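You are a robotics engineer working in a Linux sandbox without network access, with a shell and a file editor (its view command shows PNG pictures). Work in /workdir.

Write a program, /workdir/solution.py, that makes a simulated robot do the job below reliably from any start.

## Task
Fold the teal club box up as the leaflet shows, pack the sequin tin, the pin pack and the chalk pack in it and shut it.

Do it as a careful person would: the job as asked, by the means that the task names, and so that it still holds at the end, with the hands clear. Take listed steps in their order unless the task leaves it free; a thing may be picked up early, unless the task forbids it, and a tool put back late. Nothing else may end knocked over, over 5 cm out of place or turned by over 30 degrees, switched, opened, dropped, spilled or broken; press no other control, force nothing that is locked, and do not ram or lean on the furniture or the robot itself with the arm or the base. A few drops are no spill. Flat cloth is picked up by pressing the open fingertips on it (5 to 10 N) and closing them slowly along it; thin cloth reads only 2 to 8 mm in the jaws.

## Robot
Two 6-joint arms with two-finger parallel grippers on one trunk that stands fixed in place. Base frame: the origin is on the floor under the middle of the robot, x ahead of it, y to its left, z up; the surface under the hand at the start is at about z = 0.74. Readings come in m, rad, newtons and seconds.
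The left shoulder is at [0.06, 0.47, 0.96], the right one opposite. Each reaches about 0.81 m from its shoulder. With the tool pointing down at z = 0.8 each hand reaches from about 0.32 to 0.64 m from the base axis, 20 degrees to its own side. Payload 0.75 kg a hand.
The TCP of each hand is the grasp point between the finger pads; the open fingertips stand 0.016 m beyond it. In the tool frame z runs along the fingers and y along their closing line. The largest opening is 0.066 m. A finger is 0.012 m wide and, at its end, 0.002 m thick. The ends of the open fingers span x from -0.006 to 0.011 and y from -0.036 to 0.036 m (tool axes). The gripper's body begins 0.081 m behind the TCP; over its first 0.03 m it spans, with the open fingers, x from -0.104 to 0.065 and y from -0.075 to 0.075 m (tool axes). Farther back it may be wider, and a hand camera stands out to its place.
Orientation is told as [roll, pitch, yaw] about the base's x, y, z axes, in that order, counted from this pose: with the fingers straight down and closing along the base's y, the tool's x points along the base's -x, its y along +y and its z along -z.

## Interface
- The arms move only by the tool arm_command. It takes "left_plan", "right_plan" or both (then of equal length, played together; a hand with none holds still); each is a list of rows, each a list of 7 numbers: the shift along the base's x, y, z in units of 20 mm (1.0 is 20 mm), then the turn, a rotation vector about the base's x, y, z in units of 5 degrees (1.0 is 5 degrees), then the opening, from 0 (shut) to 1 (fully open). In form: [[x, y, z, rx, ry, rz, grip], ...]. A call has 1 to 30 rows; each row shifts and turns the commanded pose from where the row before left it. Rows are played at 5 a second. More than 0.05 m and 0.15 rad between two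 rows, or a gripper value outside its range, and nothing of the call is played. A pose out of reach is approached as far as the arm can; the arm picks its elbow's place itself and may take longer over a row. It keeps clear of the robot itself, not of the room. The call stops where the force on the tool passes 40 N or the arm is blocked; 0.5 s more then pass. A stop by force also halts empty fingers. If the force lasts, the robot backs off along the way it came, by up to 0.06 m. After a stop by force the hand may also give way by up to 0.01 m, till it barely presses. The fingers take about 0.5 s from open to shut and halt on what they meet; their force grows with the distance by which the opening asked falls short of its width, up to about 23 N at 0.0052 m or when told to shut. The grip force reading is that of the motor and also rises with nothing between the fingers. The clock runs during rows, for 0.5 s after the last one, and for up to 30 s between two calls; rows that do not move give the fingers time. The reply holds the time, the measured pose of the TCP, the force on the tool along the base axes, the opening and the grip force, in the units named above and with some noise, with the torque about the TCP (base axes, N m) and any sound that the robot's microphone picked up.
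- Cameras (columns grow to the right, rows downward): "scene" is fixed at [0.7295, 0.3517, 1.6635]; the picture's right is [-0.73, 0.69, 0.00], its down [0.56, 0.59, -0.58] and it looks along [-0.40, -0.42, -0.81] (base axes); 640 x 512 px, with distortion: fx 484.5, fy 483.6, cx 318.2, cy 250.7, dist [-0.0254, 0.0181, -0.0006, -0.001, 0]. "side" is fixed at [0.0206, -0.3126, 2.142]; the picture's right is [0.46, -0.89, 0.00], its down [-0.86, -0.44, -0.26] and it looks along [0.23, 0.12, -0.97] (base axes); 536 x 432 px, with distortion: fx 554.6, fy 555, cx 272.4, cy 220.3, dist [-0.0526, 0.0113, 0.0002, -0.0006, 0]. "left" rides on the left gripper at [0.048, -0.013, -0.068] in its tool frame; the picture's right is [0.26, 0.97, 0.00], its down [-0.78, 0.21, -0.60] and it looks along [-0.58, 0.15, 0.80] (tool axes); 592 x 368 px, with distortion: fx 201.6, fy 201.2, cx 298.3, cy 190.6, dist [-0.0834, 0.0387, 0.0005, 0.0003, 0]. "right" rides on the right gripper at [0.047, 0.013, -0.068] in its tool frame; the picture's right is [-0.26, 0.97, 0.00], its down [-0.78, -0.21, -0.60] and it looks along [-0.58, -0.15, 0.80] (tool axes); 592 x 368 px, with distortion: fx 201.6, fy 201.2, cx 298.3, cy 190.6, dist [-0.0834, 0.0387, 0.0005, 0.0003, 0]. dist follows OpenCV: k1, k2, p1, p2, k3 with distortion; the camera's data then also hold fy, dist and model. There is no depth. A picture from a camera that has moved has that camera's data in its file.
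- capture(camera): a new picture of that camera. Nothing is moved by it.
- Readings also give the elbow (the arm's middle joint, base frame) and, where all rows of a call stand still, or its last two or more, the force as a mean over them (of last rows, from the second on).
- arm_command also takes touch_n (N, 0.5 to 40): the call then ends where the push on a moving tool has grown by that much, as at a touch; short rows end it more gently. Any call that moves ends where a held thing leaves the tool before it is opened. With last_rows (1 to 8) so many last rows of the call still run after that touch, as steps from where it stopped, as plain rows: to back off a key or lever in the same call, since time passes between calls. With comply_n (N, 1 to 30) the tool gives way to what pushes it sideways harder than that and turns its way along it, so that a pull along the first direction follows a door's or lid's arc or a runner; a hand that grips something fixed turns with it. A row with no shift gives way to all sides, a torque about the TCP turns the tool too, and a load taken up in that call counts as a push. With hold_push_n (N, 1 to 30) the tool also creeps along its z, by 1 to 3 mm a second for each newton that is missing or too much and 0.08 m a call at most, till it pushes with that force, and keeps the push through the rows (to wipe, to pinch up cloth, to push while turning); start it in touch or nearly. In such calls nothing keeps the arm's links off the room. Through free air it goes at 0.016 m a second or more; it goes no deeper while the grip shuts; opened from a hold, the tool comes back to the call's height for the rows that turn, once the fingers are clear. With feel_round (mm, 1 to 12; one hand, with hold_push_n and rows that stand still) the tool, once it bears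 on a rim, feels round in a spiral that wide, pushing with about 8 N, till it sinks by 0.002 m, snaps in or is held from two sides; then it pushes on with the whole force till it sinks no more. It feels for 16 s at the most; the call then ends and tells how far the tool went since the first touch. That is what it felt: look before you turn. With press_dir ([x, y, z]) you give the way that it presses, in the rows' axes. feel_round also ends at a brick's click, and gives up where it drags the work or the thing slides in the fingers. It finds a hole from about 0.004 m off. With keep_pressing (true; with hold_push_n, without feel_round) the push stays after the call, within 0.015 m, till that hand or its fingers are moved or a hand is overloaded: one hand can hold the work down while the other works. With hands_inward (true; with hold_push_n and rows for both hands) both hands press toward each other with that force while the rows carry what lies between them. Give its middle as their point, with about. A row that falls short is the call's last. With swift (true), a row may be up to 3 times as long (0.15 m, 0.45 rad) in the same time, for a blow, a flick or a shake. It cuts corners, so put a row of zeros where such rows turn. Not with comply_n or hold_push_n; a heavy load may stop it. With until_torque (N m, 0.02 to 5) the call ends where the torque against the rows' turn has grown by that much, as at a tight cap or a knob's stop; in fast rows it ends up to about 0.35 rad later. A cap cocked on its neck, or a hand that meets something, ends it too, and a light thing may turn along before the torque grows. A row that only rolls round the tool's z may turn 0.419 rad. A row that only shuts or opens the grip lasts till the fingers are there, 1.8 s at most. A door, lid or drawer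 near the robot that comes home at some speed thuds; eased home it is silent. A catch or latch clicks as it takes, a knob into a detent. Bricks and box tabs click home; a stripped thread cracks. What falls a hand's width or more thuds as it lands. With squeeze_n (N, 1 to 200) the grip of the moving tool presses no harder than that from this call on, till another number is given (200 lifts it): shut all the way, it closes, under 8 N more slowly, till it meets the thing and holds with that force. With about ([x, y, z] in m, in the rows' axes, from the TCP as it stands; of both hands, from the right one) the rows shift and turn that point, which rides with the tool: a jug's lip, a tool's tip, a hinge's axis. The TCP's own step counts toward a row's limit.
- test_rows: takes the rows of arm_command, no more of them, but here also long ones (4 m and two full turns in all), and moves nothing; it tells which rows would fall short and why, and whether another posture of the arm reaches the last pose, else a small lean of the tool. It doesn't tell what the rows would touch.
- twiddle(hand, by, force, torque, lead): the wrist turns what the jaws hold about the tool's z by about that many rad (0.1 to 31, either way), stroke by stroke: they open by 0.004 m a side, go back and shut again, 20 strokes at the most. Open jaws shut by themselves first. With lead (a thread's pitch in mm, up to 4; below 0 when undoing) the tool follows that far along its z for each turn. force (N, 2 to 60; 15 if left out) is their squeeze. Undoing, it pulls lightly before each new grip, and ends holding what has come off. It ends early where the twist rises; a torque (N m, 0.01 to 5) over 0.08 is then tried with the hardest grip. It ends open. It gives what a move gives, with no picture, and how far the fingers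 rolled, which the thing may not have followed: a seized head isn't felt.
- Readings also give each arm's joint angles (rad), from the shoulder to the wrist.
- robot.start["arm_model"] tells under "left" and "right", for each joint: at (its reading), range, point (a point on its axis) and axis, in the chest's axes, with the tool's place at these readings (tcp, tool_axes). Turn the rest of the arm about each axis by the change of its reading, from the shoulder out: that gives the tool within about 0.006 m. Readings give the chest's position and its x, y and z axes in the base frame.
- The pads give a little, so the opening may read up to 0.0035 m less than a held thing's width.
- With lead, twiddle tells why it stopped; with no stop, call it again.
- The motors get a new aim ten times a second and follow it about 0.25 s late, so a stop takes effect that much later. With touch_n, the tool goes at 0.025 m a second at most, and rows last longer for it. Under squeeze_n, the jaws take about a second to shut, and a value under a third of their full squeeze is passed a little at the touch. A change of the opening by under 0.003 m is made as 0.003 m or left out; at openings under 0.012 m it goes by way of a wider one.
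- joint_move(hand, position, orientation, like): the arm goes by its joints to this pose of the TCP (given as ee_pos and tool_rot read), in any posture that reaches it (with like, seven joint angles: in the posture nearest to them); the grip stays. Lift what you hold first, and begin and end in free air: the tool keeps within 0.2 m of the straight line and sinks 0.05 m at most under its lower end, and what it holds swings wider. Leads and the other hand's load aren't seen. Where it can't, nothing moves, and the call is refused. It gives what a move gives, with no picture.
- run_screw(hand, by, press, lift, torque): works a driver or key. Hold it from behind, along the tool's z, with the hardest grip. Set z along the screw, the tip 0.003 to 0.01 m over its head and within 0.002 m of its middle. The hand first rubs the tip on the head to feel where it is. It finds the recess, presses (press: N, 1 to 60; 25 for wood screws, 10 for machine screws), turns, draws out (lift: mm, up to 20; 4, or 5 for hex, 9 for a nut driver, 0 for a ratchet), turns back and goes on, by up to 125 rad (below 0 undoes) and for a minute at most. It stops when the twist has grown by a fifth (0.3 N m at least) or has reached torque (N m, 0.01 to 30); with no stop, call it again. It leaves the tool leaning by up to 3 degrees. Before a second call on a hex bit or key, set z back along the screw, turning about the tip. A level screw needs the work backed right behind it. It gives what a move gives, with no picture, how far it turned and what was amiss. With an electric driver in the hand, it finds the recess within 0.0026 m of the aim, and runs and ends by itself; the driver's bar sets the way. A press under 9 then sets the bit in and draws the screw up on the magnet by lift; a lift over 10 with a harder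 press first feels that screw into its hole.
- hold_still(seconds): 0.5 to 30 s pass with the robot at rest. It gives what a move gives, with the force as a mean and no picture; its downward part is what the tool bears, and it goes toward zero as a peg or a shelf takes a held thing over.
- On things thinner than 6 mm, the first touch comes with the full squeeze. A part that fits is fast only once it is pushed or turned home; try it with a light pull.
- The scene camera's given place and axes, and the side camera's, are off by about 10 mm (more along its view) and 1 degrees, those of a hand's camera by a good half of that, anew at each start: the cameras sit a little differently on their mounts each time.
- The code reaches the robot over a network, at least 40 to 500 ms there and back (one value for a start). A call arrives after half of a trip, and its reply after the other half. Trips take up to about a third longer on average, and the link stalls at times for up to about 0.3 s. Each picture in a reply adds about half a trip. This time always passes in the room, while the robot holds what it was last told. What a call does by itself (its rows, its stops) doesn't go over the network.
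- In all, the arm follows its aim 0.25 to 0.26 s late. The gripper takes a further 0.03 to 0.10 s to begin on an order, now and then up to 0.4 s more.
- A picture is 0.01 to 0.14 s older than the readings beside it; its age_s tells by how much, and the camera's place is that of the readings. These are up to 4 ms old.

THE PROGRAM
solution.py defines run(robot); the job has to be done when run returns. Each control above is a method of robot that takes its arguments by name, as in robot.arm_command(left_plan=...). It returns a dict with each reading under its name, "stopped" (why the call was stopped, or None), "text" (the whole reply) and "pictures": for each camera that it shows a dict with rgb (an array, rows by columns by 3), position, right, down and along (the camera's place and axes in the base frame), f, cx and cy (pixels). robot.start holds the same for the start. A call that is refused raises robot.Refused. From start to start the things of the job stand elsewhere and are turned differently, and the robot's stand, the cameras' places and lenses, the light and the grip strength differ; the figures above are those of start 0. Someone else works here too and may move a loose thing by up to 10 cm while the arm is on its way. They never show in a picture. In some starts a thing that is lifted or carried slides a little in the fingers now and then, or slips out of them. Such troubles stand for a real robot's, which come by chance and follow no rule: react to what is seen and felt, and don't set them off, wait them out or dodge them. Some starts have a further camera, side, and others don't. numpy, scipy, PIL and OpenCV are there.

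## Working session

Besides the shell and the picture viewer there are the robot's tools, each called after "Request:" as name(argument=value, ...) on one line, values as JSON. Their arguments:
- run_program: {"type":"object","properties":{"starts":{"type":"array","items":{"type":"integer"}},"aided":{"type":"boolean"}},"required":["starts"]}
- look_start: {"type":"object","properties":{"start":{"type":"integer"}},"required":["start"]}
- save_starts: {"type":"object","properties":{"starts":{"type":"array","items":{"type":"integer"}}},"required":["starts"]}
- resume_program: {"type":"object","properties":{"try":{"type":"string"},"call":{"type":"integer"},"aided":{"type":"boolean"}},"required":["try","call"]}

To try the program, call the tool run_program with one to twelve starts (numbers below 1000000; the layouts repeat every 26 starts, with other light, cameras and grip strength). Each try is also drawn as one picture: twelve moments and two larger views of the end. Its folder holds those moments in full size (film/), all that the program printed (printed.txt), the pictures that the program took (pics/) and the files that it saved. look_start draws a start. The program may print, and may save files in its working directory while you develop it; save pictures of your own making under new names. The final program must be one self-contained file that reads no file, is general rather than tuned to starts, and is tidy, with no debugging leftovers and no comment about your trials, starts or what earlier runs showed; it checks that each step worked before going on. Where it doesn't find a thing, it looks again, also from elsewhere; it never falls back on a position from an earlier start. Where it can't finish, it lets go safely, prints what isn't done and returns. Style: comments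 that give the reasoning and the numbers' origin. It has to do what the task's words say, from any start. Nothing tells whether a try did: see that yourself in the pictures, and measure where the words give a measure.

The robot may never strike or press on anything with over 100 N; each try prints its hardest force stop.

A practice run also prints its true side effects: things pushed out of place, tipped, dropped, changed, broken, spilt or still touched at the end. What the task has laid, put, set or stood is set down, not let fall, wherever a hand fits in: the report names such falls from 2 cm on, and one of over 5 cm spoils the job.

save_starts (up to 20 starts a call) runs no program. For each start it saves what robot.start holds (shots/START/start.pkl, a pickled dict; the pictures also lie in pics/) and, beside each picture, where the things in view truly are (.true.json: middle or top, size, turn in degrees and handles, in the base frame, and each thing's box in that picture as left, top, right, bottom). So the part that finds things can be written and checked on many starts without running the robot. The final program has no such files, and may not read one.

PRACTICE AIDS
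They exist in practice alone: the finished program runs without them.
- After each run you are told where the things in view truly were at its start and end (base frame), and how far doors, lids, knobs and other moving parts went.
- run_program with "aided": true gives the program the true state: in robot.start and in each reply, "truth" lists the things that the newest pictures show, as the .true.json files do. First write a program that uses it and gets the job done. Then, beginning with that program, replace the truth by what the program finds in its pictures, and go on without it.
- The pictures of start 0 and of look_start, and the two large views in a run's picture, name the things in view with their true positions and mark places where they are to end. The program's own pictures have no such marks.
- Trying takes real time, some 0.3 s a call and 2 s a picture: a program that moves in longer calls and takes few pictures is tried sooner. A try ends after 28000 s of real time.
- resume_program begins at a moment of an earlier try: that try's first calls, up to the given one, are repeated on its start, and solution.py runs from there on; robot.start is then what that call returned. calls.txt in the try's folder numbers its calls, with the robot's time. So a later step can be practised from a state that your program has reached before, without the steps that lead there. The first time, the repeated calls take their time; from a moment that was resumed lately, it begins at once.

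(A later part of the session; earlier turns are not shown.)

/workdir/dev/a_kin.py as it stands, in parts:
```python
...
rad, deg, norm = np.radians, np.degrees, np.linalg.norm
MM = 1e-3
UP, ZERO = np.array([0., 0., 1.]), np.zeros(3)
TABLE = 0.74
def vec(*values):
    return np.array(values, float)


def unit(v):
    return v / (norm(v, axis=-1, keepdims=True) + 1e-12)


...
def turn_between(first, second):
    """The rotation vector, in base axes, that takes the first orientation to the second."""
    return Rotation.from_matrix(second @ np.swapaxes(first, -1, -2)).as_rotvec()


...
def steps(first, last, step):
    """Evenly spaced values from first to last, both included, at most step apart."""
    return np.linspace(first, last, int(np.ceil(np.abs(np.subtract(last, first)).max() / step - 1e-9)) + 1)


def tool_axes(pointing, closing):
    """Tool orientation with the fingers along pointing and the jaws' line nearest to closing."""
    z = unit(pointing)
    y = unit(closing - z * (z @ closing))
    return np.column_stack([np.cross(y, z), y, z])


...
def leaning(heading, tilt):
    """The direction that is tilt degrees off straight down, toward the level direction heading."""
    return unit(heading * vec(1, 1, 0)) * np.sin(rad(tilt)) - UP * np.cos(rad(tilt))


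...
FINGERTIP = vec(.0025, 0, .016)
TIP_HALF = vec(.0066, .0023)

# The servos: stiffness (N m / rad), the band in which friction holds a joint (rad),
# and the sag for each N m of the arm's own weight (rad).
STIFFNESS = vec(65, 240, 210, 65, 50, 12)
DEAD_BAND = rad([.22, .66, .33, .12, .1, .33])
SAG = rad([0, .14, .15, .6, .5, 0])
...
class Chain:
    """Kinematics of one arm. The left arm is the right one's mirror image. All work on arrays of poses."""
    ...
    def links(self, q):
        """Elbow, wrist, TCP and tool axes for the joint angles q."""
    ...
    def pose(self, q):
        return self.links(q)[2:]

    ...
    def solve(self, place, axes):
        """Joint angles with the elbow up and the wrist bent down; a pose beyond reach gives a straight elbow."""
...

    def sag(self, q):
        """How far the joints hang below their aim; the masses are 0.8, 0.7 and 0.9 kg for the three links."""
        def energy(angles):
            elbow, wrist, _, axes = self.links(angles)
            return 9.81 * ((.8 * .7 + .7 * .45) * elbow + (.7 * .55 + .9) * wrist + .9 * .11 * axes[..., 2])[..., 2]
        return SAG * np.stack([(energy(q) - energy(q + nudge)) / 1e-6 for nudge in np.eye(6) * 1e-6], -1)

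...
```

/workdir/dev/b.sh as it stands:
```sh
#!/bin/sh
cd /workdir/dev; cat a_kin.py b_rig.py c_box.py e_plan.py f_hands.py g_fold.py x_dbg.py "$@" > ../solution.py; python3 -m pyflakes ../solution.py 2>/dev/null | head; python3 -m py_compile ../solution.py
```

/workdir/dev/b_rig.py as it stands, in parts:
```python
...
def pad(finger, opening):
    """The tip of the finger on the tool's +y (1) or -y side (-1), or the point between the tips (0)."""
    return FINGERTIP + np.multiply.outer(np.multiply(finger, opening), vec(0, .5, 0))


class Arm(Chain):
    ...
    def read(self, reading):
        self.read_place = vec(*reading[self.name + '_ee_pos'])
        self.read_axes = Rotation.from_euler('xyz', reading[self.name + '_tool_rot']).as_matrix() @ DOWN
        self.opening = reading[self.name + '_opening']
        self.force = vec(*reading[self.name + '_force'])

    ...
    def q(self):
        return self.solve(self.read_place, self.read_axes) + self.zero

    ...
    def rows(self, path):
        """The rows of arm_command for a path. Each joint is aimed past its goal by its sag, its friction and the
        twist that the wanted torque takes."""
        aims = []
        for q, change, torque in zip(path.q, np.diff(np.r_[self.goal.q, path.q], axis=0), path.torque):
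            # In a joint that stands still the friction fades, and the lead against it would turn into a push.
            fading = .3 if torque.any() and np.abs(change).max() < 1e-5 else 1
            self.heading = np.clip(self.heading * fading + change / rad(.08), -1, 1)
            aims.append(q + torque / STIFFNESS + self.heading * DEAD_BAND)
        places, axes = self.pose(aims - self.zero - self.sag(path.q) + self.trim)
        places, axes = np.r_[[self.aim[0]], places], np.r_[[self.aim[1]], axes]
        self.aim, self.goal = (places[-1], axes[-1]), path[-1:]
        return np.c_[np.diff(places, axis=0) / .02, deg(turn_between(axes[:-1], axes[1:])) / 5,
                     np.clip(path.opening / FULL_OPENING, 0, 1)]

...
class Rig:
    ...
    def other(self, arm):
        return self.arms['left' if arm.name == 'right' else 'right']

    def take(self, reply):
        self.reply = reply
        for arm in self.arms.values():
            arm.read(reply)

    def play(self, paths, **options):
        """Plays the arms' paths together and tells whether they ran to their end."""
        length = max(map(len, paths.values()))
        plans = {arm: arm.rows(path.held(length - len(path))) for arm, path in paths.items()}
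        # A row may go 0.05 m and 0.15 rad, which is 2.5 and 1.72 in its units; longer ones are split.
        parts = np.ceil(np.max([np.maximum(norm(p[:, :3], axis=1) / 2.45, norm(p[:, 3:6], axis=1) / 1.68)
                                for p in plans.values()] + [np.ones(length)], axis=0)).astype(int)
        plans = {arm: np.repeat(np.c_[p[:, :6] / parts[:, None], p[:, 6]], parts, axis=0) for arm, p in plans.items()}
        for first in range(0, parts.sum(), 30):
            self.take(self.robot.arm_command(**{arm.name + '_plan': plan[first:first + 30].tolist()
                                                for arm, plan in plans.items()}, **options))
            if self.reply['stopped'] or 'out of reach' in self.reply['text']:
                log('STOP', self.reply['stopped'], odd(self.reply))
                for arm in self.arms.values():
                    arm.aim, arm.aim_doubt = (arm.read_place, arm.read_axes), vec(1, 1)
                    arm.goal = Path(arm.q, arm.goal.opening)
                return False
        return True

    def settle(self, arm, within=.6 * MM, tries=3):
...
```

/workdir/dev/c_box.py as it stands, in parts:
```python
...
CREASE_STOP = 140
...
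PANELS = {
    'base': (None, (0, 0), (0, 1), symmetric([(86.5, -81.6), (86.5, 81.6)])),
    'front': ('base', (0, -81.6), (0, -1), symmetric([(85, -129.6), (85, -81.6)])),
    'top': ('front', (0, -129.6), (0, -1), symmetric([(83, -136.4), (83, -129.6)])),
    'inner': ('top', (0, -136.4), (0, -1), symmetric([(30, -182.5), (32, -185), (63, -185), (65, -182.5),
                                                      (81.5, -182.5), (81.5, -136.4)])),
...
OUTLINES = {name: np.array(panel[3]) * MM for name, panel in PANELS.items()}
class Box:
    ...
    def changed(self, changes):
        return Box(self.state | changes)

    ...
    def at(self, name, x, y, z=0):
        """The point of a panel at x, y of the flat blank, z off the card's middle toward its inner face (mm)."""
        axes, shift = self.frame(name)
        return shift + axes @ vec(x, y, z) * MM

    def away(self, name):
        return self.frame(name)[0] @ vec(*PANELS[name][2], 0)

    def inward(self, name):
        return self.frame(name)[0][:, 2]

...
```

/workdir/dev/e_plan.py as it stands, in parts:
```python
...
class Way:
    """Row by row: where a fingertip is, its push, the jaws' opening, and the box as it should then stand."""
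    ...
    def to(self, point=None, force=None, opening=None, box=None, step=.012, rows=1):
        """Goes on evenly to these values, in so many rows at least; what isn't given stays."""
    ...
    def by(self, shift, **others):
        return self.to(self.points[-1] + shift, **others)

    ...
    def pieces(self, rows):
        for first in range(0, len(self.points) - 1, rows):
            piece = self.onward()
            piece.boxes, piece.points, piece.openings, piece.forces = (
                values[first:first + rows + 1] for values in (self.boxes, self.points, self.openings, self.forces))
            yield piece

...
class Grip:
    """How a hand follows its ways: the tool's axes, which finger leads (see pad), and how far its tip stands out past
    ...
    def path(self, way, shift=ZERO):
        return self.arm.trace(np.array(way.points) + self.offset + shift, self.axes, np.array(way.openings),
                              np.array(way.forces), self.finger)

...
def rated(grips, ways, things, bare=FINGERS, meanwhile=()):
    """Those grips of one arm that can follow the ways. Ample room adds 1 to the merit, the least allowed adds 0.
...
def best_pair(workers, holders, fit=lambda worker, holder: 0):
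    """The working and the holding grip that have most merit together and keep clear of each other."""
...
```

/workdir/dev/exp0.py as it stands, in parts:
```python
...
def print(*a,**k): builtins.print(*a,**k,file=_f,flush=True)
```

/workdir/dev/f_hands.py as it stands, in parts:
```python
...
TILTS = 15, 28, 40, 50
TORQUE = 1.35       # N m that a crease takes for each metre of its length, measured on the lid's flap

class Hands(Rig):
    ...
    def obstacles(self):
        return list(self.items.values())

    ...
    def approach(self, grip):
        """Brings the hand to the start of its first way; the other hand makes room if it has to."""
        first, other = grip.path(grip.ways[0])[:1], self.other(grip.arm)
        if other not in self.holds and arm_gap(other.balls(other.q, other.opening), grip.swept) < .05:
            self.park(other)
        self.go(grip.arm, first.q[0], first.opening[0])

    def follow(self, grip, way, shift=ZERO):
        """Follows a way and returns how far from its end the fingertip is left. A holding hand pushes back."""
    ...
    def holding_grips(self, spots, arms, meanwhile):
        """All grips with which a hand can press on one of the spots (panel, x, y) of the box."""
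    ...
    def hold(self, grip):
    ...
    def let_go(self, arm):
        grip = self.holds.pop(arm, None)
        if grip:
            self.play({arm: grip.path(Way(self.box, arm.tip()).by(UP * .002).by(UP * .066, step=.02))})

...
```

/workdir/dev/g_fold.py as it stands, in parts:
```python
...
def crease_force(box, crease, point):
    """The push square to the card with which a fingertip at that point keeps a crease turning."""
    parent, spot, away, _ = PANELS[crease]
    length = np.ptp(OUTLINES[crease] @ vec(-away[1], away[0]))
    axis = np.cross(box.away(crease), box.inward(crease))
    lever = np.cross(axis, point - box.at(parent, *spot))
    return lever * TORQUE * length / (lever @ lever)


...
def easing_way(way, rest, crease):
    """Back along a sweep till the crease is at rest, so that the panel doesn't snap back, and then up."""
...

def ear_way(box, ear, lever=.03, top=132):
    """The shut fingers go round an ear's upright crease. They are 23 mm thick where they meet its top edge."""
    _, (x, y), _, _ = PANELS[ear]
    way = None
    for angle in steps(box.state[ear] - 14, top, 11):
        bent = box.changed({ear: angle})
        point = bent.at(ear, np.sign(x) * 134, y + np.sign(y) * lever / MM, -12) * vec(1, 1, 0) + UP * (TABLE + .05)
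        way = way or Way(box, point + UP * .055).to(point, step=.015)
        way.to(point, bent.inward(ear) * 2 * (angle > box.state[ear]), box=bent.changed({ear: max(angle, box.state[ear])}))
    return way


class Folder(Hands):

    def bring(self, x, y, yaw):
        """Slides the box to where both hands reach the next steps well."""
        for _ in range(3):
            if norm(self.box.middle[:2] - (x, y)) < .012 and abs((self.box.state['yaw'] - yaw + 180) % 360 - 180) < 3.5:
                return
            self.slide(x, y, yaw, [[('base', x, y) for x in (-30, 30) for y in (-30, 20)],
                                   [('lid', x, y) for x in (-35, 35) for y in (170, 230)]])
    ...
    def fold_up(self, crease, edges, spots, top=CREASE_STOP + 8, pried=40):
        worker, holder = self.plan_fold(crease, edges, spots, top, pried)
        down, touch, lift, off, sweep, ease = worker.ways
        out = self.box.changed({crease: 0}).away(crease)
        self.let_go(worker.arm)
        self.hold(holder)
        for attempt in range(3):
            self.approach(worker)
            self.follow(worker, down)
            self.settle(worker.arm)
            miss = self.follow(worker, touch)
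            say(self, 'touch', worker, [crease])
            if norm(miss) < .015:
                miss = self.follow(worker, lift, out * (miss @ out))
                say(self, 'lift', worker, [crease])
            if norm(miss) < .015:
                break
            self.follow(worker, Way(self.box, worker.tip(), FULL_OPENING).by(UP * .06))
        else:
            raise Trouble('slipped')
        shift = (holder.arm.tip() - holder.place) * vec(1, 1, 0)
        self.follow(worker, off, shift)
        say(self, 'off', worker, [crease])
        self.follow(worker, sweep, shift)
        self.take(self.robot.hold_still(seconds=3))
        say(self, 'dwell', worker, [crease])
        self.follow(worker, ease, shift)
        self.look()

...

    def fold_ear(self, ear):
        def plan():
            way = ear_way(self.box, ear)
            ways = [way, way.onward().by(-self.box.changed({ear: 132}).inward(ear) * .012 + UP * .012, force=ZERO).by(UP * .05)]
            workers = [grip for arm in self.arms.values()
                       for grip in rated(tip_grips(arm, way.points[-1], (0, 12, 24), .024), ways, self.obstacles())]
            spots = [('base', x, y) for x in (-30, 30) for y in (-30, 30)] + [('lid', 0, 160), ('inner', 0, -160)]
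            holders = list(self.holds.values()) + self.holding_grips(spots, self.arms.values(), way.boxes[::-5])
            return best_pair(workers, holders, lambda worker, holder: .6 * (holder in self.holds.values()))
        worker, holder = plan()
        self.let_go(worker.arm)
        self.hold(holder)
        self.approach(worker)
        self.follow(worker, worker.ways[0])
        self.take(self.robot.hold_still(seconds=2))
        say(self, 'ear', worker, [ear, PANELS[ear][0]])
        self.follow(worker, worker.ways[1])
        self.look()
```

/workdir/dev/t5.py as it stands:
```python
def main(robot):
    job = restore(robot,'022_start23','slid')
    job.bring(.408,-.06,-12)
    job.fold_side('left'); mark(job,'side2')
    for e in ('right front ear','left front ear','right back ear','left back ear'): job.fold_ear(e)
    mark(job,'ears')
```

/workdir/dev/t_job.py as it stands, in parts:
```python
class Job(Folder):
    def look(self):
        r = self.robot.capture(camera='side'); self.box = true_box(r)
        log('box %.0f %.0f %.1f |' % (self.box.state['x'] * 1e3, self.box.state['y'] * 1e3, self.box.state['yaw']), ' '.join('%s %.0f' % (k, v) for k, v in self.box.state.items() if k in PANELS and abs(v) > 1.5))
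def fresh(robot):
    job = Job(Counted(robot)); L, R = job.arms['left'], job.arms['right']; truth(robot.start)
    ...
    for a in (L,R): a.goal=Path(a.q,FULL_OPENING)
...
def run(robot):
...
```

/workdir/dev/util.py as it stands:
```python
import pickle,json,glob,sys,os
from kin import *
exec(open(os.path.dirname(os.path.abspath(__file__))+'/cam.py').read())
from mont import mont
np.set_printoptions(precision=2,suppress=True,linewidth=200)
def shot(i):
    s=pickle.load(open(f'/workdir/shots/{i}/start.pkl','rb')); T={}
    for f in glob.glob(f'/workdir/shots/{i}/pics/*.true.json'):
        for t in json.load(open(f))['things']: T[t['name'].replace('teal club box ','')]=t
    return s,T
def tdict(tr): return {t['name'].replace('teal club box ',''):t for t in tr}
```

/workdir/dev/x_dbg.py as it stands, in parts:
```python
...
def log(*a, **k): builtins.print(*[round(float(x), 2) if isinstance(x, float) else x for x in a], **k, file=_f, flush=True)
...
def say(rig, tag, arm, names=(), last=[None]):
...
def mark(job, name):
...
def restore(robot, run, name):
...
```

```bash
cd /workdir; cat runs/026_start23/out.txt
```

```text
[  0.   0. -25.] | [ -1.5   0.6 -25.7] [-0.1  0.1  0. ] | [ -0.   -1.4 -25.2] [-0.6 -0.9  0.2]
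[ 12.   0. -25.] | [ 16.4  -1.2 -29.6] [ 0.5  0.3 -0.2] | [ 16.2  -0.2 -30. ] [-0.1 -1.2 -0.2]
[ 12.   0. -25.] | [ 16.3  -1.5 -29.9] [ 0.5  0.3 -0.2] | [ 16.6   0.1 -30.1] [-0.1 -1.2 -0.2]
[-12.   0. -25.] | [-17.4   2.9 -21.6] [-1.2  0.1  0.2] | [-17.4  -1.1 -20. ] [-1.2 -0.7  0.8]
[  0.  12. -25.] | [ -3.6  14.5 -19.8] [-1.   1.4  0.1] | [  1.   13.3 -25.9] [-0.7 -0.5  0.6]
[  0. -12. -25.] | [  2.1 -14.2 -29.6] [-1.1  0.   0.5] | [ -1.6 -13.9 -22.6] [-1.1 -1.3 -0.1]
[  0. -12. -25.] | [  2.2 -14.7 -28.8] [-1.1 -0.1  0.4] | [ -0.2 -14.5 -23.6] [-1.1 -1.3 -0.1]
[  0.   0. -25.] | [  0.6  -0.3 -24.5] [-1.1  0.5  0.2] | [ -0.2   0.4 -26.3] [-1.  -0.8  0.1]
[  0.   0. -12.] | [  1.8  -0.4 -12.3] [-1.   0.8  0.4] | [  1.7  -0.1 -14.7] [-1.1 -0.9  0.3]
[  0.   0. -12.] | [  2.1  -0.  -13. ] [-1.   0.8  0.4] | [  1.7  -0.2 -14.9] [-1.1 -0.9  0.3]
[ 0.  0. -4.] | [ 1.1 -0.9 -6.2] [-1.1  0.8  0.5] | [ 2.5 -0.3 -6.8] [-1.5 -0.9  0.5]
[  0.   0. -12.] | [  1.2  -0.4 -12.2] [-1.   0.8  0.4] | [  1.3  -0.1 -14.4] [-1.4 -0.9  0.3]
[  0.   0. -25.] | [ -0.   -0.6 -24.2] [-0.9  0.7  0.2] | [  1.3  -0.3 -23.6] [-1.2 -0.8  0.2]
[  0.   0. -25.] | [ -0.8   0.9 -24.4] [-2.6 -0.5  0.3] | [ -3.6  -3.2 -20. ] [-0.9  1.   0.1]
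[ 12.   0. -25.] | [ 14.4  -1.3 -25.3] [-2.1 -0.4 -0.2] | [ 11.4  -0.4 -24.7] [-0.5  0.8 -0.4]
[ 12.   0. -25.] | [ 15.8  -1.1 -27.1] [-2.  -0.4 -0.2] | [ 12.9  -1.  -25.5] [-0.4  0.7 -0.3]
[-12.   0. -25.] | [-20.3   5.2 -21.2] [-3.1 -1.   0.7] | [-19.1  -2.7 -24. ] [-2.8  0.8  0.2]
[  0.  12. -25.] | [ -4.8  15.6 -19.5] [-3.2  1.  -0.1] | [ -0.3  12.9 -24.9] [-2.6  1.1 -0.1]
[  0. -12. -25.] | [  0.4 -13.4 -27.1] [-3.3 -0.8  0.3] | [ -4.8 -15.9 -21.6] [-3.3 -0.4 -0.2]
[  0. -12. -25.] | [  0.6 -14.4 -26.6] [-3.3 -0.8  0.3] | [ -5.3 -16.  -23. ] [-3.3 -0.5 -0.2]
[  0.   0. -25.] | [ -1.7  -0.3 -24.9] [-3.2  0.   0.1] | [ -3.1  -1.6 -21.7] [-3.1 -0.  -0.1]
[  0.   0. -12.] | [  3.   -0.3 -12.4] [-3.3  0.2  0.4] | [  4.1   1.9 -14.8] [-3.2 -0.1  0. ]
[  0.   0. -12.] | [  1.9  -1.2 -11.8] [-3.3  0.2  0.4] | [  2.2   0.3 -13.8] [-3.3 -0.1  0. ]
[ 0.  0. -4.] | [ 5.  -2.9 -4.7] [-3.4  0.3  0.6] | [  5.3   1.2 -10.4] [-3.2 -0.2 -0. ]
[  0.   0. -12.] | [  3.   -1.8 -14.3] [-3.2  0.1  0.3] | [  2.7  -0.2 -14.3] [-3.1 -0.1 -0.1]
[  0.   0. -25.] | [ -2.    2.1 -22.9] [-3.2  0.   0.1] | [ -2.   -1.2 -21.9] [-3.2  0.  -0.1]
```

```bash
cd /workdir/dev; cat > o_stiff.py <<'EOF'
import pickle,sys
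exec(open('/workdir/dev/a_kin.py').read())
np.set_printoptions(precision=2,suppress=True,linewidth=200)
D=pickle.load(open('/workdir/runs/026_start23/d.pkl','rb'))
def tau(c,q,F,T):
    p,R=c.pose(q); out=[]
    for n in np.eye(6)*1e-6:
        p2,R2=c.pose(q+n); out.append(((p2-p)@F+turn_between(R,R2)@T)/1e-6)
    return -np.array(out)
for name in('left','right'):
    c=Chain(name); E=[d for d in D if d['arm']==name]
    X=np.array([d['aim']+d['sag']-d['q'] for d in E]); Y=np.array([tau(c,d['q'],d['F'],d['T']) for d in E]); H=np.array([d['h'] for d in E]); free=np.array([d['tag']=='free' for d in E])
    print(name)
    for j in range(6):
        A=np.c_[X[~free,j],np.ones((~free).sum())]; k,*_=np.linalg.lstsq(A,Y[~free,j],rcond=None)
        print(j,'K',k,'res',np.std(Y[~free,j]-A@k).round(2),'range',np.ptp(Y[~free,j]).round(1),'free: lag',deg(X[free,j]),'tau',Y[free,j],'h',H[free,j].round())
EOF
python3 o_stiff.py
```

```text
left
0 K [73.59  0.05] res 0.3 range 13.3 free: lag [ 0.29  0.23  0.34  0.3   0.01  0.04  0.15  0.07  0.07  0.02 -0.09 -0.13] tau [ 0.32 -0.01 -0.23  0.25  0.11  0.27  0.6   0.89  0.07  0.37 -0.4  -0.36] h [1. 1. 1. 1. 0. 0. 1. 1. 1. 1. 0. 0.]
1 K [228.31  -0.41] res 0.77 range 15.2 free: lag [ 0.72  0.63  0.74  0.65 -0.56 -0.5   0.83  0.7   1.09  1.03 -1.1  -1.05] tau [-0.3   0.01  0.29  0.29 -0.29 -0.22 -0.36 -0.61  0.61  0.74 -0.92 -1.14] h [ 1.  1.  1.  1. -1. -1.  1.  1.  1.  1. -1. -1.]
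2 K [254.72   0.16] res 0.62 range 15.5 free: lag [-0.83 -0.67  0.24  0.16 -0.75 -0.66 -0.76 -0.48 -0.15 -0.17 -0.28 -0.15] tau [-0.97 -0.56  0.26  0.19  0.01  0.11 -0.81 -1.13  0.46  0.48 -0.6  -0.54] h [-1. -1.  1.  1. -1. -1. -1. -1.  1.  1. -1. -1.]
3 K [58.05 -0.03] res 0.14 range 3.6 free: lag [ 0.17  0.2  -0.02 -0.09  0.05  0.11  0.21  0.3  -0.04  0.09 -0.2  -0.08] tau [ 0.14  0.01 -0.02  0.1   0.09  0.13  0.15  0.21  0.02  0.1  -0.14 -0.1 ] h [ 1.  1.  1.  1.  0.  0.  1.  1.  1.  1. -0. -0.]
4 K [88.35 -0.21] res 0.27 range 8.8 free: lag [0.18 0.17 0.06 0.13 0.25 0.21 0.25 0.2  0.58 0.57 0.05 0.08] tau [-0.5  -0.38  0.06 -0.02  0.15  0.16 -0.49 -0.63  0.13  0.11 -0.14 -0.  ] h [-1. -1. -1. -1.  1.  1.  1.  1. -1. -1.  1.  1.]
5 K [-0.13 -0.01] res 0.05 range 0.2 free: lag [ 0.38  0.17  0.35  0.42  0.1   0.08  0.11 -0.02  0.06 -0.07  0.39  0.35] tau [ 0.02  0.03  0.04  0.01  0.03  0.04  0.01 -0.02  0.01 -0.   -0.02  0.01] h [1. 1. 1. 1. 0. 0. 1. 1. 1. 1. 0. 0.]
right
0 K [74.04 -0.14] res 0.23 range 13.8 free: lag [ 0.16 -0.31 -0.18 -0.15  0.03  0.06  0.03  0.12  0.11  0.08 -0.14 -0.15] tau [-0.03  0.13 -0.31 -0.23  0.3   0.07  0.44 -0.06  0.23 -0.27  0.11  0.13] h [ 1. -1. -1. -1. -0. -0. -0.  1.  1.  1.  0.  0.]
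1 K [213.46   0.84] res 0.68 range 15.3 free: lag [-0.35  0.43  0.57  0.5  -0.68 -0.61 -0.55  0.75  0.72  0.58 -1.08 -1.01] tau [ 0.08 -0.55  0.75  0.17 -0.54 -0.44 -0.01 -0.39  0.59  0.31 -1.15 -0.34] h [-1.  1.  1.  1. -1. -1. -1.  1.  1.  1. -1. -1.]
2 K [233.6   -0.36] res 0.82 range 16.7 free: lag [-0.09 -0.31  0.41  0.35 -0.56 -0.49 -0.39 -0.71  0.47  0.44  0.08  0.13] tau [ 0.87 -1.45  0.48 -0.09 -0.41 -0.4   0.02 -0.66  0.18  0.   -0.79  0.25] h [ 1. -1.  1.  1. -1. -1. -1. -1.  1.  1. -1. -1.]
3 K [67.76 -0.13] res 0.22 range 3.6 free: lag [-0.02  0.12  0.03  0.03  0.13  0.13  0.12  0.04  0.15  0.17 -0.17 -0.11] tau [-0.01 -0.04 -0.09 -0.08  0.08 -0.03  0.15  0.06  0.06 -0.01 -0.02  0.01] h [-1. -1. -1. -1. -0. -0. -0.  0.  1.  1. -0. -0.]
4 K [89.24  0.31] res 0.33 range 9.2 free: lag [ 0.33 -0.43 -0.31 -0.29  0.31  0.29  0.24  0.04 -0.57 -0.39 -0.31 -0.31] tau [ 0.5  -0.73  0.06 -0.13 -0.06 -0.08  0.02 -0.37 -0.06 -0.09 -0.18  0.29] h [-1. -1. -1. -1.  1.  1.  1. -1. -1. -1.  1.  1.]
5 K [ 5.12 -0.02] res 0.04 range 0.2 free: lag [ 0.05 -0.51 -0.22 -0.2   0.22  0.26  0.24  0.6  -0.18 -0.24  0.17  0.13] tau [ 0.   -0.05  0.01  0.   -0.03 -0.04 -0.02  0.07  0.01  0.04 -0.02 -0.  ] h [ 1. -1. -1. -1.  0.  0.  0.  1.  1.  1.  0.  0.]
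```

```bash
cd /workdir/dev; cat lag2.py; python3 - <<'EOF'
import pickle
d=pickle.load(open('/workdir/runs/011_start23/log.pkl','rb')); print(type(d),len(d)); print({k:(type(v)) for k,v in d[0].items()} if isinstance(d[0],dict) else [type(x) for x in d[0]])
EOF
```

```text
from util import *
from scipy.optimize import least_squares
exec(open('cal2.py').read().split("for s,(b,rows)")[0].split("D=pickle.load(open('/tmp/cal1.pkl','rb'))")[1])
for s in (11,12,23):
  L=pickle.load(open(f'../runs/011_start{s}/log.pkl','rb')); st,_=shot(s)
  for h in SH:
    prev=None; D=[]
    for e in L:
        if e[0]!='go': continue
        qc=ik(h,*e[1][h]); q=ik(h,*pose_of(e[2],h))
        if prev is not None and np.abs(qc-prev).max()>1e-4 and q[4]>.4: D.append((e[1][h],q,qc-prev))
        prev=qc
    def res(x):
        o=[]
        for (p,R),q,mv in D:
            qc=ik(h,p+x[:3],R@rot(x[3:6])); o.append(q-qc+np.tanh(mv/.03)*x[6:12]-grav(q)*np.r_[0,x[12:16],0])
        return np.r_[np.concatenate(o)/.003,x[12:16]/.03]
    so=least_squares(res,np.full(16,1e-3),loss='soft_l1'); x=so.x; e=res(x)[:-4].reshape(-1,6)*.003
    print(s,h,'rot0',deg(st[h+'_tool_rot']),'dp',x[:3]*1000,'E',deg(x[3:6]),'\n   fric',deg(x[6:12]),'sag deg/Nm',deg(x[12:16]),'res',deg(np.sqrt(np.mean(e**2,0))))
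<class 'list'> 65
[<class 'str'>, <class 'str'>, <class 'dict'>, <class 'list'>, <class 'dict'>]
```

```bash
cd /workdir/dev; python3 - <<'EOF'
s=open('a_kin.py').read()
s=s.replace("STIFFNESS = vec(65, 240, 210, 65, 50, 12)\nDEAD_BAND = rad([.22, .66, .33, .12, .1, .33])","STIFFNESS = vec(74, 220, 245, 62, 88, 12)\nDEAD_BAND = rad([.22, .15, .33, .12, .1, .33])\nLOAD_BAND = rad([0, .09, 0, 0, 0, 0])")
s=s.replace('''    def sag(self, q):
        """How far the joints hang below their aim; the masses are 0.8, 0.7 and 0.9 kg for the three links."""''','''    def weight(self, q):
        """The torques that the arm's own weight puts on the joints; its three links have 0.8, 0.7 and 0.9 kg."""''')
s=s.replace("return SAG * np.stack([(energy(q)","return np.stack([(energy(q)")
open('a_kin.py','w').write(s)
s=open('b_rig.py').read()
s=s.replace("""        for q, change, torque in zip(path.q, np.diff(np.r_[self.goal.q, path.q], axis=0), path.torque):""","""        for q, change, torque, weight in zip(path.q, np.diff(np.r_[self.goal.q, path.q], axis=0), path.torque,
                                             self.weight(path.q)):""")
s=s.replace("aims.append(q + torque / STIFFNESS + self.heading * DEAD_BAND)","aims.append(q + torque / STIFFNESS + self.heading * (DEAD_BAND + LOAD_BAND * np.abs(weight)) - SAG * weight)")
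s=s.replace("aims - self.zero - self.sag(path.q) + self.trim","aims - self.zero + self.trim")
s=s.replace("                return False\n        return True","                return False\n        record(self, paths)\n        return True")
open('b_rig.py','w').write(s)
s=open('x_dbg.py').read()
s+='''REC = []
def record(rig, paths):
    for a in paths: REC.append(dict(arm=a.name, t=rig.reply['time_s'], aim=a.solve(*a.aim), q=a.solve(a.read_place, a.read_axes), goal=a.goal.q[-1] - a.zero, F=a.force, T=vec(*rig.reply[a.name + '_torque']), h=a.heading.copy(), ff=a.goal.torque[-1], doubt=a.aim_doubt.copy(), trim=a.trim.copy()))
    with open('rec.pkl', 'ab') as f: pickle.dump(REC[-len(paths):], f)
'''
open('x_dbg.py','w').write(s)
s=open('g_fold.py').read()
s=s.replace("""                miss = self.follow(worker, lift, out * (miss @ out))
                say(self, 'lift', worker, [crease])
""","""                for piece in lift.pieces(6):
                    miss = self.follow(worker, piece)
                    say(self, 'lift', worker, [crease])
""").replace("            if norm(miss) < .015:\n                break","            if miss @ out > -.02:\n                break")
open('g_fold.py','w').write(s)
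EOF
./b.sh t_job.py t5.py
```

```text
(no output)
```

Request:
resume_program(try="022_start23", call=37, aided=true)

```text
start 23: the program ran to its end; ended at 242 s after 51 calls; force stops 0; side effects: club box inner is still touched; picture: runs/027_start23/film.png
truly, at the start (base frame, m): teal club box middle [0.392, -0.147, 0.741], turned -6.0 degrees; sequin tin middle [0.557, -0.383, 0.75], turned -59.0 degrees; teal club box inside top [0.392, -0.145, 0.743], turned -6.0 degrees; pin pack middle [0.311, -0.419, 0.75], turned -86.0 degrees; chalk pack middle [0.303, 0.243, 0.749], turned -34.0 degrees; teal club box left lid wing middle [0.313, 0.071, 0.741], turned to 0.0 degrees (shut 90.0, open 0.0); teal club box left back ear middle [0.293, -0.031, 0.741], turned to 0.0 degrees (shut 90.0, open 0.0); teal club box lid middle [0.413, 0.058, 0.741], turned to 0.0 degrees (shut 90.0, open 0.0); teal club box back wall middle [0.403, -0.042, 0.741], turned to -0.0 degrees (shut 90.0, open 0.0); teal club box inner wall middle [0.376, -0.306, 0.741], turned to 0.0 degrees (shut 90.0, open 0.0); teal club box left side middle [0.282, -0.136, 0.741], turned to 0.0 degrees (shut 90.0, open 0.0); teal club box lid flap middle [0.423, 0.154, 0.741], turned to 0.0 degrees (shut 90.0, open 0.0); teal club box wall top middle [0.378, -0.28, 0.741], turned to -0.0 degrees (shut 90.0, open 0.0); teal club box front wall middle [0.381, -0.252, 0.741], turned to -0.0 degrees (shut 90.0, open 0.0); teal club box right front ear middle [0.491, -0.265, 0.741], turned to -0.0 degrees (shut 90.0, open 0.0); teal club box right lid wing middle [0.513, 0.051, 0.741], turned to 0.0 degrees (shut 90.0, open 0.0)
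truly, at the end (base frame, m): teal club box middle [0.432, -0.068, 0.742], turned -11.0 degrees; sequin tin middle [0.557, -0.383, 0.75], turned -59.0 degrees; teal club box inside top [0.433, -0.066, 0.743], turned -11.0 degrees; pin pack middle [0.311, -0.419, 0.75], turned -86.0 degrees; chalk pack middle [0.303, 0.243, 0.749], turned -34.0 degrees; teal club box inner wall middle [0.402, -0.225, 0.741], turned to 0.2 degrees (shut 90.0, open 0.0); teal club box wall top middle [0.407, -0.198, 0.741], turned to -0.2 degrees (shut 90.0, open 0.0); teal club box front wall middle [0.412, -0.171, 0.742], turned to 0.0 degrees (shut 90.0, open 0.0); teal club box left back ear middle [0.365, 0.053, 0.765], turned to 1.5 degrees (shut 90.0, open 0.0); teal club box left front ear middle [0.324, -0.156, 0.765], turned to 0.5 degrees (shut 90.0, open 0.0); teal club box right front ear middle [0.5, -0.19, 0.765], turned to 1.0 degrees (shut 90.0, open 0.0); teal club box left side middle [0.344, -0.051, 0.766], turned to 82.5 degrees (shut 90.0, open 0.0); teal club box back wall middle [0.452, 0.036, 0.742], turned to -0.1 degrees (shut 90.0, open 0.0); teal club box left lid wing middle [0.373, 0.157, 0.742], turned to 0.1 degrees (shut 90.0, open 0.0); teal club box right back ear middle [0.54, 0.019, 0.765], turned to 1.4 degrees (shut 90.0, open 0.0); teal club box lid middle [0.471, 0.135, 0.741], turned to 0.1 degrees (shut 90.0, open 0.0)
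truly, parts that move: teal club box left lid wing turns from 90 (shut) to 0 (open) degrees: 0 at the start, 0 to 0.1 on the way, 0.1 at the end; teal club box left back ear turns from 90 (shut) to 0 (open) degrees: 0 at the start, -21.1 to 1.5 on the way, 1.5 at the end; teal club box lid turns from 90 (shut) to 0 (open) degrees: 0 at the start, 0 to 0.6 on the way, 0.1 at the end; teal club box back wall turns from 90 (shut) to 0 (open) degrees: -0 at the start, -0.8 to 1 on the way, -0.1 at the end; teal club box inner wall turns from 90 (shut) to 0 (open) degrees: 0 at the start, 0 to 1.8 on the way, 0.2 at the end; teal club box left side turns from 90 (shut) to 0 (open) degrees: 0 at the start, 0 to 143.8 on the way, 82.5 at the end; teal club box lid flap turns from 90 (shut) to 0 (open) degrees: 0 at the start, 0 to 0.1 on the way, 0.1 at the end; teal club box wall top turns from 90 (shut) to 0 (open) degrees: -0 at the start, -0.2 to 1.3 on the way, -0.2 at the end
```

```bash
cd /workdir; cat runs/027_start23/out.txt
```

```text
pair 20 730 2.0 right 1.0 1.0 49.34
slide 111s r tip -34.2 -32.8 2.4 | miss 8.8 -8.2 -0.5 | F 2 -7 12 |  | box 418.8 -65.6 -9.1 0.0
slide 111s l tip -37.7 174.1 3.3 | miss 0.1 -1.3 0.3 | F 0 -3 12 | 
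box 418 -65 -9.2 | right side 80
pair 14 1776 0.5 left 1.0 0.8 30.81
hold 122s r tip 10.3 -2.7 1.0 | miss 0.3 -2.7 -2.0 | F 0 -1 22 | 
touch 137s l tip -135.6 56.0 1.1 | miss 0.3 2.3 1.2 | F -14 3 -0 | 0.0
lift 139s l tip -134.9 56.2 9.5 | miss -0.2 2.5 -2.4 | F -14 2 -3 | 9.9
lift 141s l tip -131.7 56.3 19.9 | miss -2.1 2.5 -5.3 | F -14 1 -2 | 23.3
lift 143s l tip -127.4 55.9 27.8 | miss -1.7 2.6 -3.4 | F -13 2 3 | 34.1
off 145s l tip -141.6 51.3 34.5 | miss 1.8 -2.0 3.4 | F 3 -3 -1 | 12.4
dwell 161s l tip -59.6 53.5 23.8 | miss 0.0 -0.8 3.1 | F -7 3 10 | 143.8
box 419 -65 -9.9 | right side 80 left side 82 left front ear -7 left back ear -7
=== mark side2 call 62 164s
pair 112 1107 2.0 right 1.0 1.0 90.14
hold 177s l tip -0.8 160.6 3.1 | miss -0.8 0.6 0.1 | F -1 0 24 | 
ear 189s r tip 81.0 -79.2 27.6 | miss 16.5 -12.1 1.6 | F 2 -6 2 | 10.2 117.0
box 418 -65 -10.3 | inner 2 right side 81 left side 82 left front ear -7 left back ear -7
pair 96 1065 2.6 right 1.0 1.0 86.13
ear 202s r tip -81.4 -61.1 23.9 | miss -9.9 3.5 -2.0 | F -3 -2 2 | 0.8 117.0 | box 424.7 -66.0 -8.0 0.0
box 425 -66 -8.0 | right side 81 left side 82 left back ear -7
pair 19 1163 1.27 left 0.27 1.0 94.37
hold 213s r tip 0.4 -161.3 2.6 | miss -0.0 -1.4 -1.5 | F 1 1 20 | 
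ear 224s l tip 81.5 72.2 28.4 | miss 9.7 10.8 0.4 | F -1 5 0 | 2.8 119.8
box 423 -66 -7.9 | right side 81 left side 82 left back ear -7
pair 213 995 2.6 left 1.0 1.0 56.43
ear 240s l tip -83.3 58.4 22.6 | miss -10.1 -6.6 -3.3 | F -4 4 1 | 1.5 118.3 | box 430.8 -67.6 -10.2 0.0
box 432 -68 -11.0 | right side 81 left side 82
=== mark ears call 88 242s
```

```bash
cd /workdir/dev; python3 - <<'EOF'
s=open('g_fold.py').read()
a=s.index("def ear_way"); b=s.index("class Folder")
s=s[:a]+'''def ear_ways(box, ear, grip=None):
    """A fingertip goes round an ear's upright crease. It pushes low down and far out; higher up, the side wall would
    give way instead. The way stands back by as much as the grip's finger sticks out toward the ear."""
    _, (x, y), _, _ = PANELS[ear]
    way, rest = None, box.state[ear]
    for angle in steps(rest - 15, CREASE_STOP, 8):
        bent = box.changed({ear: angle})
        point = bent.at(ear, np.sign(x) * 95, y + np.sign(y) * np.interp(angle, [30, 90], [42, 37]), -1.5)
        if grip:
            point = point - bent.inward(ear) * (FINGER_CORNERS * vec(1, grip.finger, 1) @ grip.axes.T @ bent.inward(ear)).max()
        point[2] = TABLE + .012
        way = way or Way(box, point + UP * .085 - bent.inward(ear) * .012, .04).by(-UP * .045, step=.015).to(point)
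        way.to(point, crease_force(bent, ear, point) * (angle > rest), box=bent.changed({ear: max(angle, rest)}))
    return [way, easing_way(way, CREASE_STOP * .6, ear).by(UP * .04, step=.02)]


'''+s[b:]
s=s.replace('''    parent, spot, away, _ = PANELS[crease]
    length = np.ptp(OUTLINES[crease] @ vec(-away[1], away[0]))
''','''    parent, spot, _, _ = PANELS[crease]
''').replace("return lever * TORQUE * length / (lever @ lever)","return lever * TORQUE / (lever @ lever)")
a=s.index("    def fold_ear")
s=s[:a]+'''    def fold_ear(self, ear):
        box, workers = self.box, []
        ways = ear_ways(box, ear)
        across, along = (unit(box.changed({ear: angle}).inward(ear) * vec(1, 1, 0)) for angle in (0, 90))
        for arm in self.arms.values():
            grips = [Grip(arm, tool_axes(leaning(across, 13) + along * np.tan(rad(lean)), -(across + along * .4) * finger),
                          finger, -abs(lean - 8) * .012) for lean in (-8, 0, 8, 18, 28, 38) for finger in (1, -1)]
            workers += rated(grips, ways, self.obstacles())
        spots = [('base', x, y) for x in (-35, 0, 35) for y in (-45, 0, 45)] + [('back', 0, 105), ('front', 0, -105)]
        holders = list(self.holds.values()) + self.holding_grips(spots, {self.other(g.arm) for g in workers}, ways[0].boxes[::-5])

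        def fit(worker, holder):
            return .5 * (holder in self.holds.values()) - (norm(holder.ways[0].points[-1] - ways[0].points[-1]) / .25) ** 2
        worker, holder = best_pair(workers, holders, fit)
        worker.ways = ear_ways(box, ear, worker)
        self.let_go(worker.arm)
        self.hold(holder)
        self.approach(worker)
        for piece in worker.ways[0].pieces(6):
            self.follow(worker, piece)
            say(self, 'ear %d' % piece.boxes[-1].state[ear], worker, [ear, PANELS[ear][0]])
        self.take(self.robot.hold_still(seconds=2))
        self.follow(worker, worker.ways[1])
        self.look()
'''
open('g_fold.py','w').write(s)
s=open('f_hands.py').read()
s=s.replace("TORQUE = 1.35       # N m that a crease takes for each metre of its length, measured on the lid's flap","TORQUE = .21        # N m that it takes to turn a crease")
open('f_hands.py','w').write(s)
s=open('a_kin.py').read()
s=s.replace("TIP_HALF = vec(.0066, .0023)\n","TIP_HALF = vec(.0066, .0023)\n# A finger's corners at its tip and 36 mm behind it, from the tip of its pad.\nFINGER_CORNERS = np.array([[x, y, z] for xs, ys, z in (((-6.6, 6.6), (0, 2), 0), ((-17.5, 12.5), (0, 16), -36))\n                           for x in xs for y in ys]) * MM\n")
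open('a_kin.py','w').write(s)
EOF
cat > t5.py <<'EOF'
def main(robot):
    job = restore(robot,'027_start23','side2')
    for e in ('right front ear','left front ear','right back ear','left back ear'): job.fold_ear(e)
    mark(job,'ears')
EOF
./b.sh t_job.py t5.py
```

```text
(no output)
```

Request:
resume_program(try="027_start23", call=62, aided=true)

```text
start 23: the program crashed; ended at 216 s after 22 calls; force stops 0; side effects: club box is still touched; picture: runs/028_start23/film.png
truly, at the start (base frame, m): teal club box middle [0.392, -0.147, 0.741], turned -6.0 degrees; sequin tin middle [0.557, -0.383, 0.75], turned -59.0 degrees; teal club box inside top [0.392, -0.145, 0.743], turned -6.0 degrees; pin pack middle [0.311, -0.419, 0.75], turned -86.0 degrees; chalk pack middle [0.303, 0.243, 0.749], turned -34.0 degrees; teal club box left lid wing middle [0.313, 0.071, 0.741], turned to 0.0 degrees (shut 90.0, open 0.0); teal club box left back ear middle [0.293, -0.031, 0.741], turned to 0.0 degrees (shut 90.0, open 0.0); teal club box lid middle [0.413, 0.058, 0.741], turned to 0.0 degrees (shut 90.0, open 0.0); teal club box back wall middle [0.403, -0.042, 0.741], turned to -0.0 degrees (shut 90.0, open 0.0); teal club box inner wall middle [0.376, -0.306, 0.741], turned to 0.0 degrees (shut 90.0, open 0.0); teal club box left side middle [0.282, -0.136, 0.741], turned to 0.0 degrees (shut 90.0, open 0.0); teal club box lid flap middle [0.423, 0.154, 0.741], turned to 0.0 degrees (shut 90.0, open 0.0); teal club box wall top middle [0.378, -0.28, 0.741], turned to -0.0 degrees (shut 90.0, open 0.0); teal club box front wall middle [0.381, -0.252, 0.741], turned to -0.0 degrees (shut 90.0, open 0.0); teal club box right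 front ear middle [0.491, -0.265, 0.741], turned to -0.0 degrees (shut 90.0, open 0.0); teal club box right lid wing middle [0.513, 0.051, 0.741], turned to 0.0 degrees (shut 90.0, open 0.0)
truly, at the end (base frame, m): teal club box middle [0.419, -0.066, 0.741], turned -10.0 degrees; sequin tin middle [0.557, -0.383, 0.75], turned -59.0 degrees; teal club box inside top [0.419, -0.064, 0.743], turned -10.0 degrees; pin pack middle [0.311, -0.419, 0.75], turned -86.0 degrees; chalk pack middle [0.303, 0.243, 0.749], turned -34.0 degrees; teal club box back wall middle [0.437, 0.039, 0.741], turned to 0.0 degrees (shut 90.0, open 0.0); teal club box right back ear middle [0.53, 0.022, 0.764], turned to -0.9 degrees (shut 90.0, open 0.0); teal club box right side middle [0.512, -0.082, 0.764], turned to 71.5 degrees (shut 90.0, open 0.0); teal club box left front ear middle [0.338, -0.134, 0.775], turned to 83.5 degrees (shut 90.0, open 0.0); teal club box front wall middle [0.401, -0.17, 0.742], turned to 0.0 degrees (shut 90.0, open 0.0); teal club box wall top middle [0.396, -0.197, 0.742], turned to -0.0 degrees (shut 90.0, open 0.0); teal club box inner wall middle [0.392, -0.223, 0.742], turned to -0.0 degrees (shut 90.0, open 0.0); teal club box right front ear middle [0.471, -0.159, 0.773], turned to 79.8 degrees (shut 90.0, open 0.0); teal club box left side middle [0.325, -0.049, 0.764], turned to 68.0 degrees (shut 90.0, open 0.0); teal club box left back ear middle [0.34, 0.055, 0.762], turned to -7.3 degrees (shut 90.0, open 0.0); teal club box lid middle [0.455, 0.138, 0.742], turned to -0.0 degrees (shut 90.0, open 0.0)
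truly, parts that move: teal club box left lid wing turns from 90 (shut) to 0 (open) degrees: 0 at the start, 0 to 0.1 on the way, 0.1 at the end; teal club box left back ear turns from 90 (shut) to 0 (open) degrees: 0 at the start, -21.1 to 0 on the way, -7.3 at the end; teal club box lid turns from 90 (shut) to 0 (open) degrees: 0 at the start, 0 to 0 on the way, -0 at the end; teal club box back wall turns from 90 (shut) to 0 (open) degrees: -0 at the start, -0 to -0 on the way, 0 at the end; teal club box inner wall turns from 90 (shut) to 0 (open) degrees: 0 at the start, 0 to 0 on the way, -0 at the end; teal club box left side turns from 90 (shut) to 0 (open) degrees: 0 at the start, 0 to 143.8 on the way, 68 at the end; teal club box lid flap turns from 90 (shut) to 0 (open) degrees: 0 at the start, 0 to 0 on the way, 0 at the end; teal club box wall top turns from 90 (shut) to 0 (open) degrees: -0 at the start, -0 to -0 on the way, -0 at the end
Traceback (most recent call last):
  File "solution.py", line 894, in run
    try: main(robot)
         ~~~~^^^^^^^
  File "solution.py", line 898, in main
    for e in ('right front ear','left front ear','right back ear','left back ear'): job.fold_ear(e)
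                                                                                    ~~~~~~~~~~~~^^^
  File "solution.py", line 823, in fold_ear
    worker, holder = best_pair(workers, holders, fit)
    ^^^^^^^^^^^^^^
TypeError: cannot unpack non-iterable NoneType object
```

```bash
cd /workdir; cat runs/028_start23/out.txt
```

```text
pair 12 824 1.72 right 1.0 0.88 46.43
hold 176s l tip 35.7 47.2 2.5 | miss 0.7 2.2 -0.5 | F 2 -1 20 |  | box 419.2 -65.2 -9.9 0.0
ear 0 183s r tip 116.4 -115.2 30.0 | miss 0.7 -1.3 -1.1 | F 0 -0 1 | -0.9 80.4
ear 7 185s r tip 77.2 -114.2 12.4 | miss -8.3 6.1 0.4 | F 3 1 -1 | 20.2 80.4
ear 54 187s r tip 48.5 -93.3 13.5 | miss -10.4 12.4 1.5 | F 2 2 -1 | 77.6 80.5
ear 101 189s r tip 43.4 -71.3 11.8 | miss -7.0 8.9 -0.1 | F -0 -2 -0 | 112.8 79.7
ear 140 191s r tip 49.6 -57.9 12.4 | miss -0.8 3.9 0.5 | F -3 -4 1 | 141.7 75.2
box 419 -65 -9.8 | right side 72 right front ear 80 left side 82 left front ear -7 left back ear -7
pair 8 786 2.07 right 1.0 0.88 43.3
ear -7 202s r tip -120.3 -109.6 30.6 | miss -0.1 0.6 -0.7 | F 1 0 1 | -7.3 82.5
ear 0 204s r tip -82.9 -124.0 11.1 | miss 8.1 -3.7 -0.9 | F -2 -2 2 | 8.1 82.5
ear 47 206s r tip -56.1 -108.7 13.1 | miss 4.9 0.3 1.2 | F -2 -2 1 | 49.7 82.5
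ear 93 208s r tip -50.5 -77.9 13.1 | miss -0.0 6.5 1.3 | F -1 -3 2 | 100.0 81.6
ear 140 210s r tip -56.1 -55.6 11.6 | miss -6.9 6.8 -0.2 | F -0 -3 1 | 148.4 69.3
box 419 -66 -9.9 | right side 72 right front ear 80 left side 68 left front ear 84 left back ear -7
pair 0 1 -inf
```

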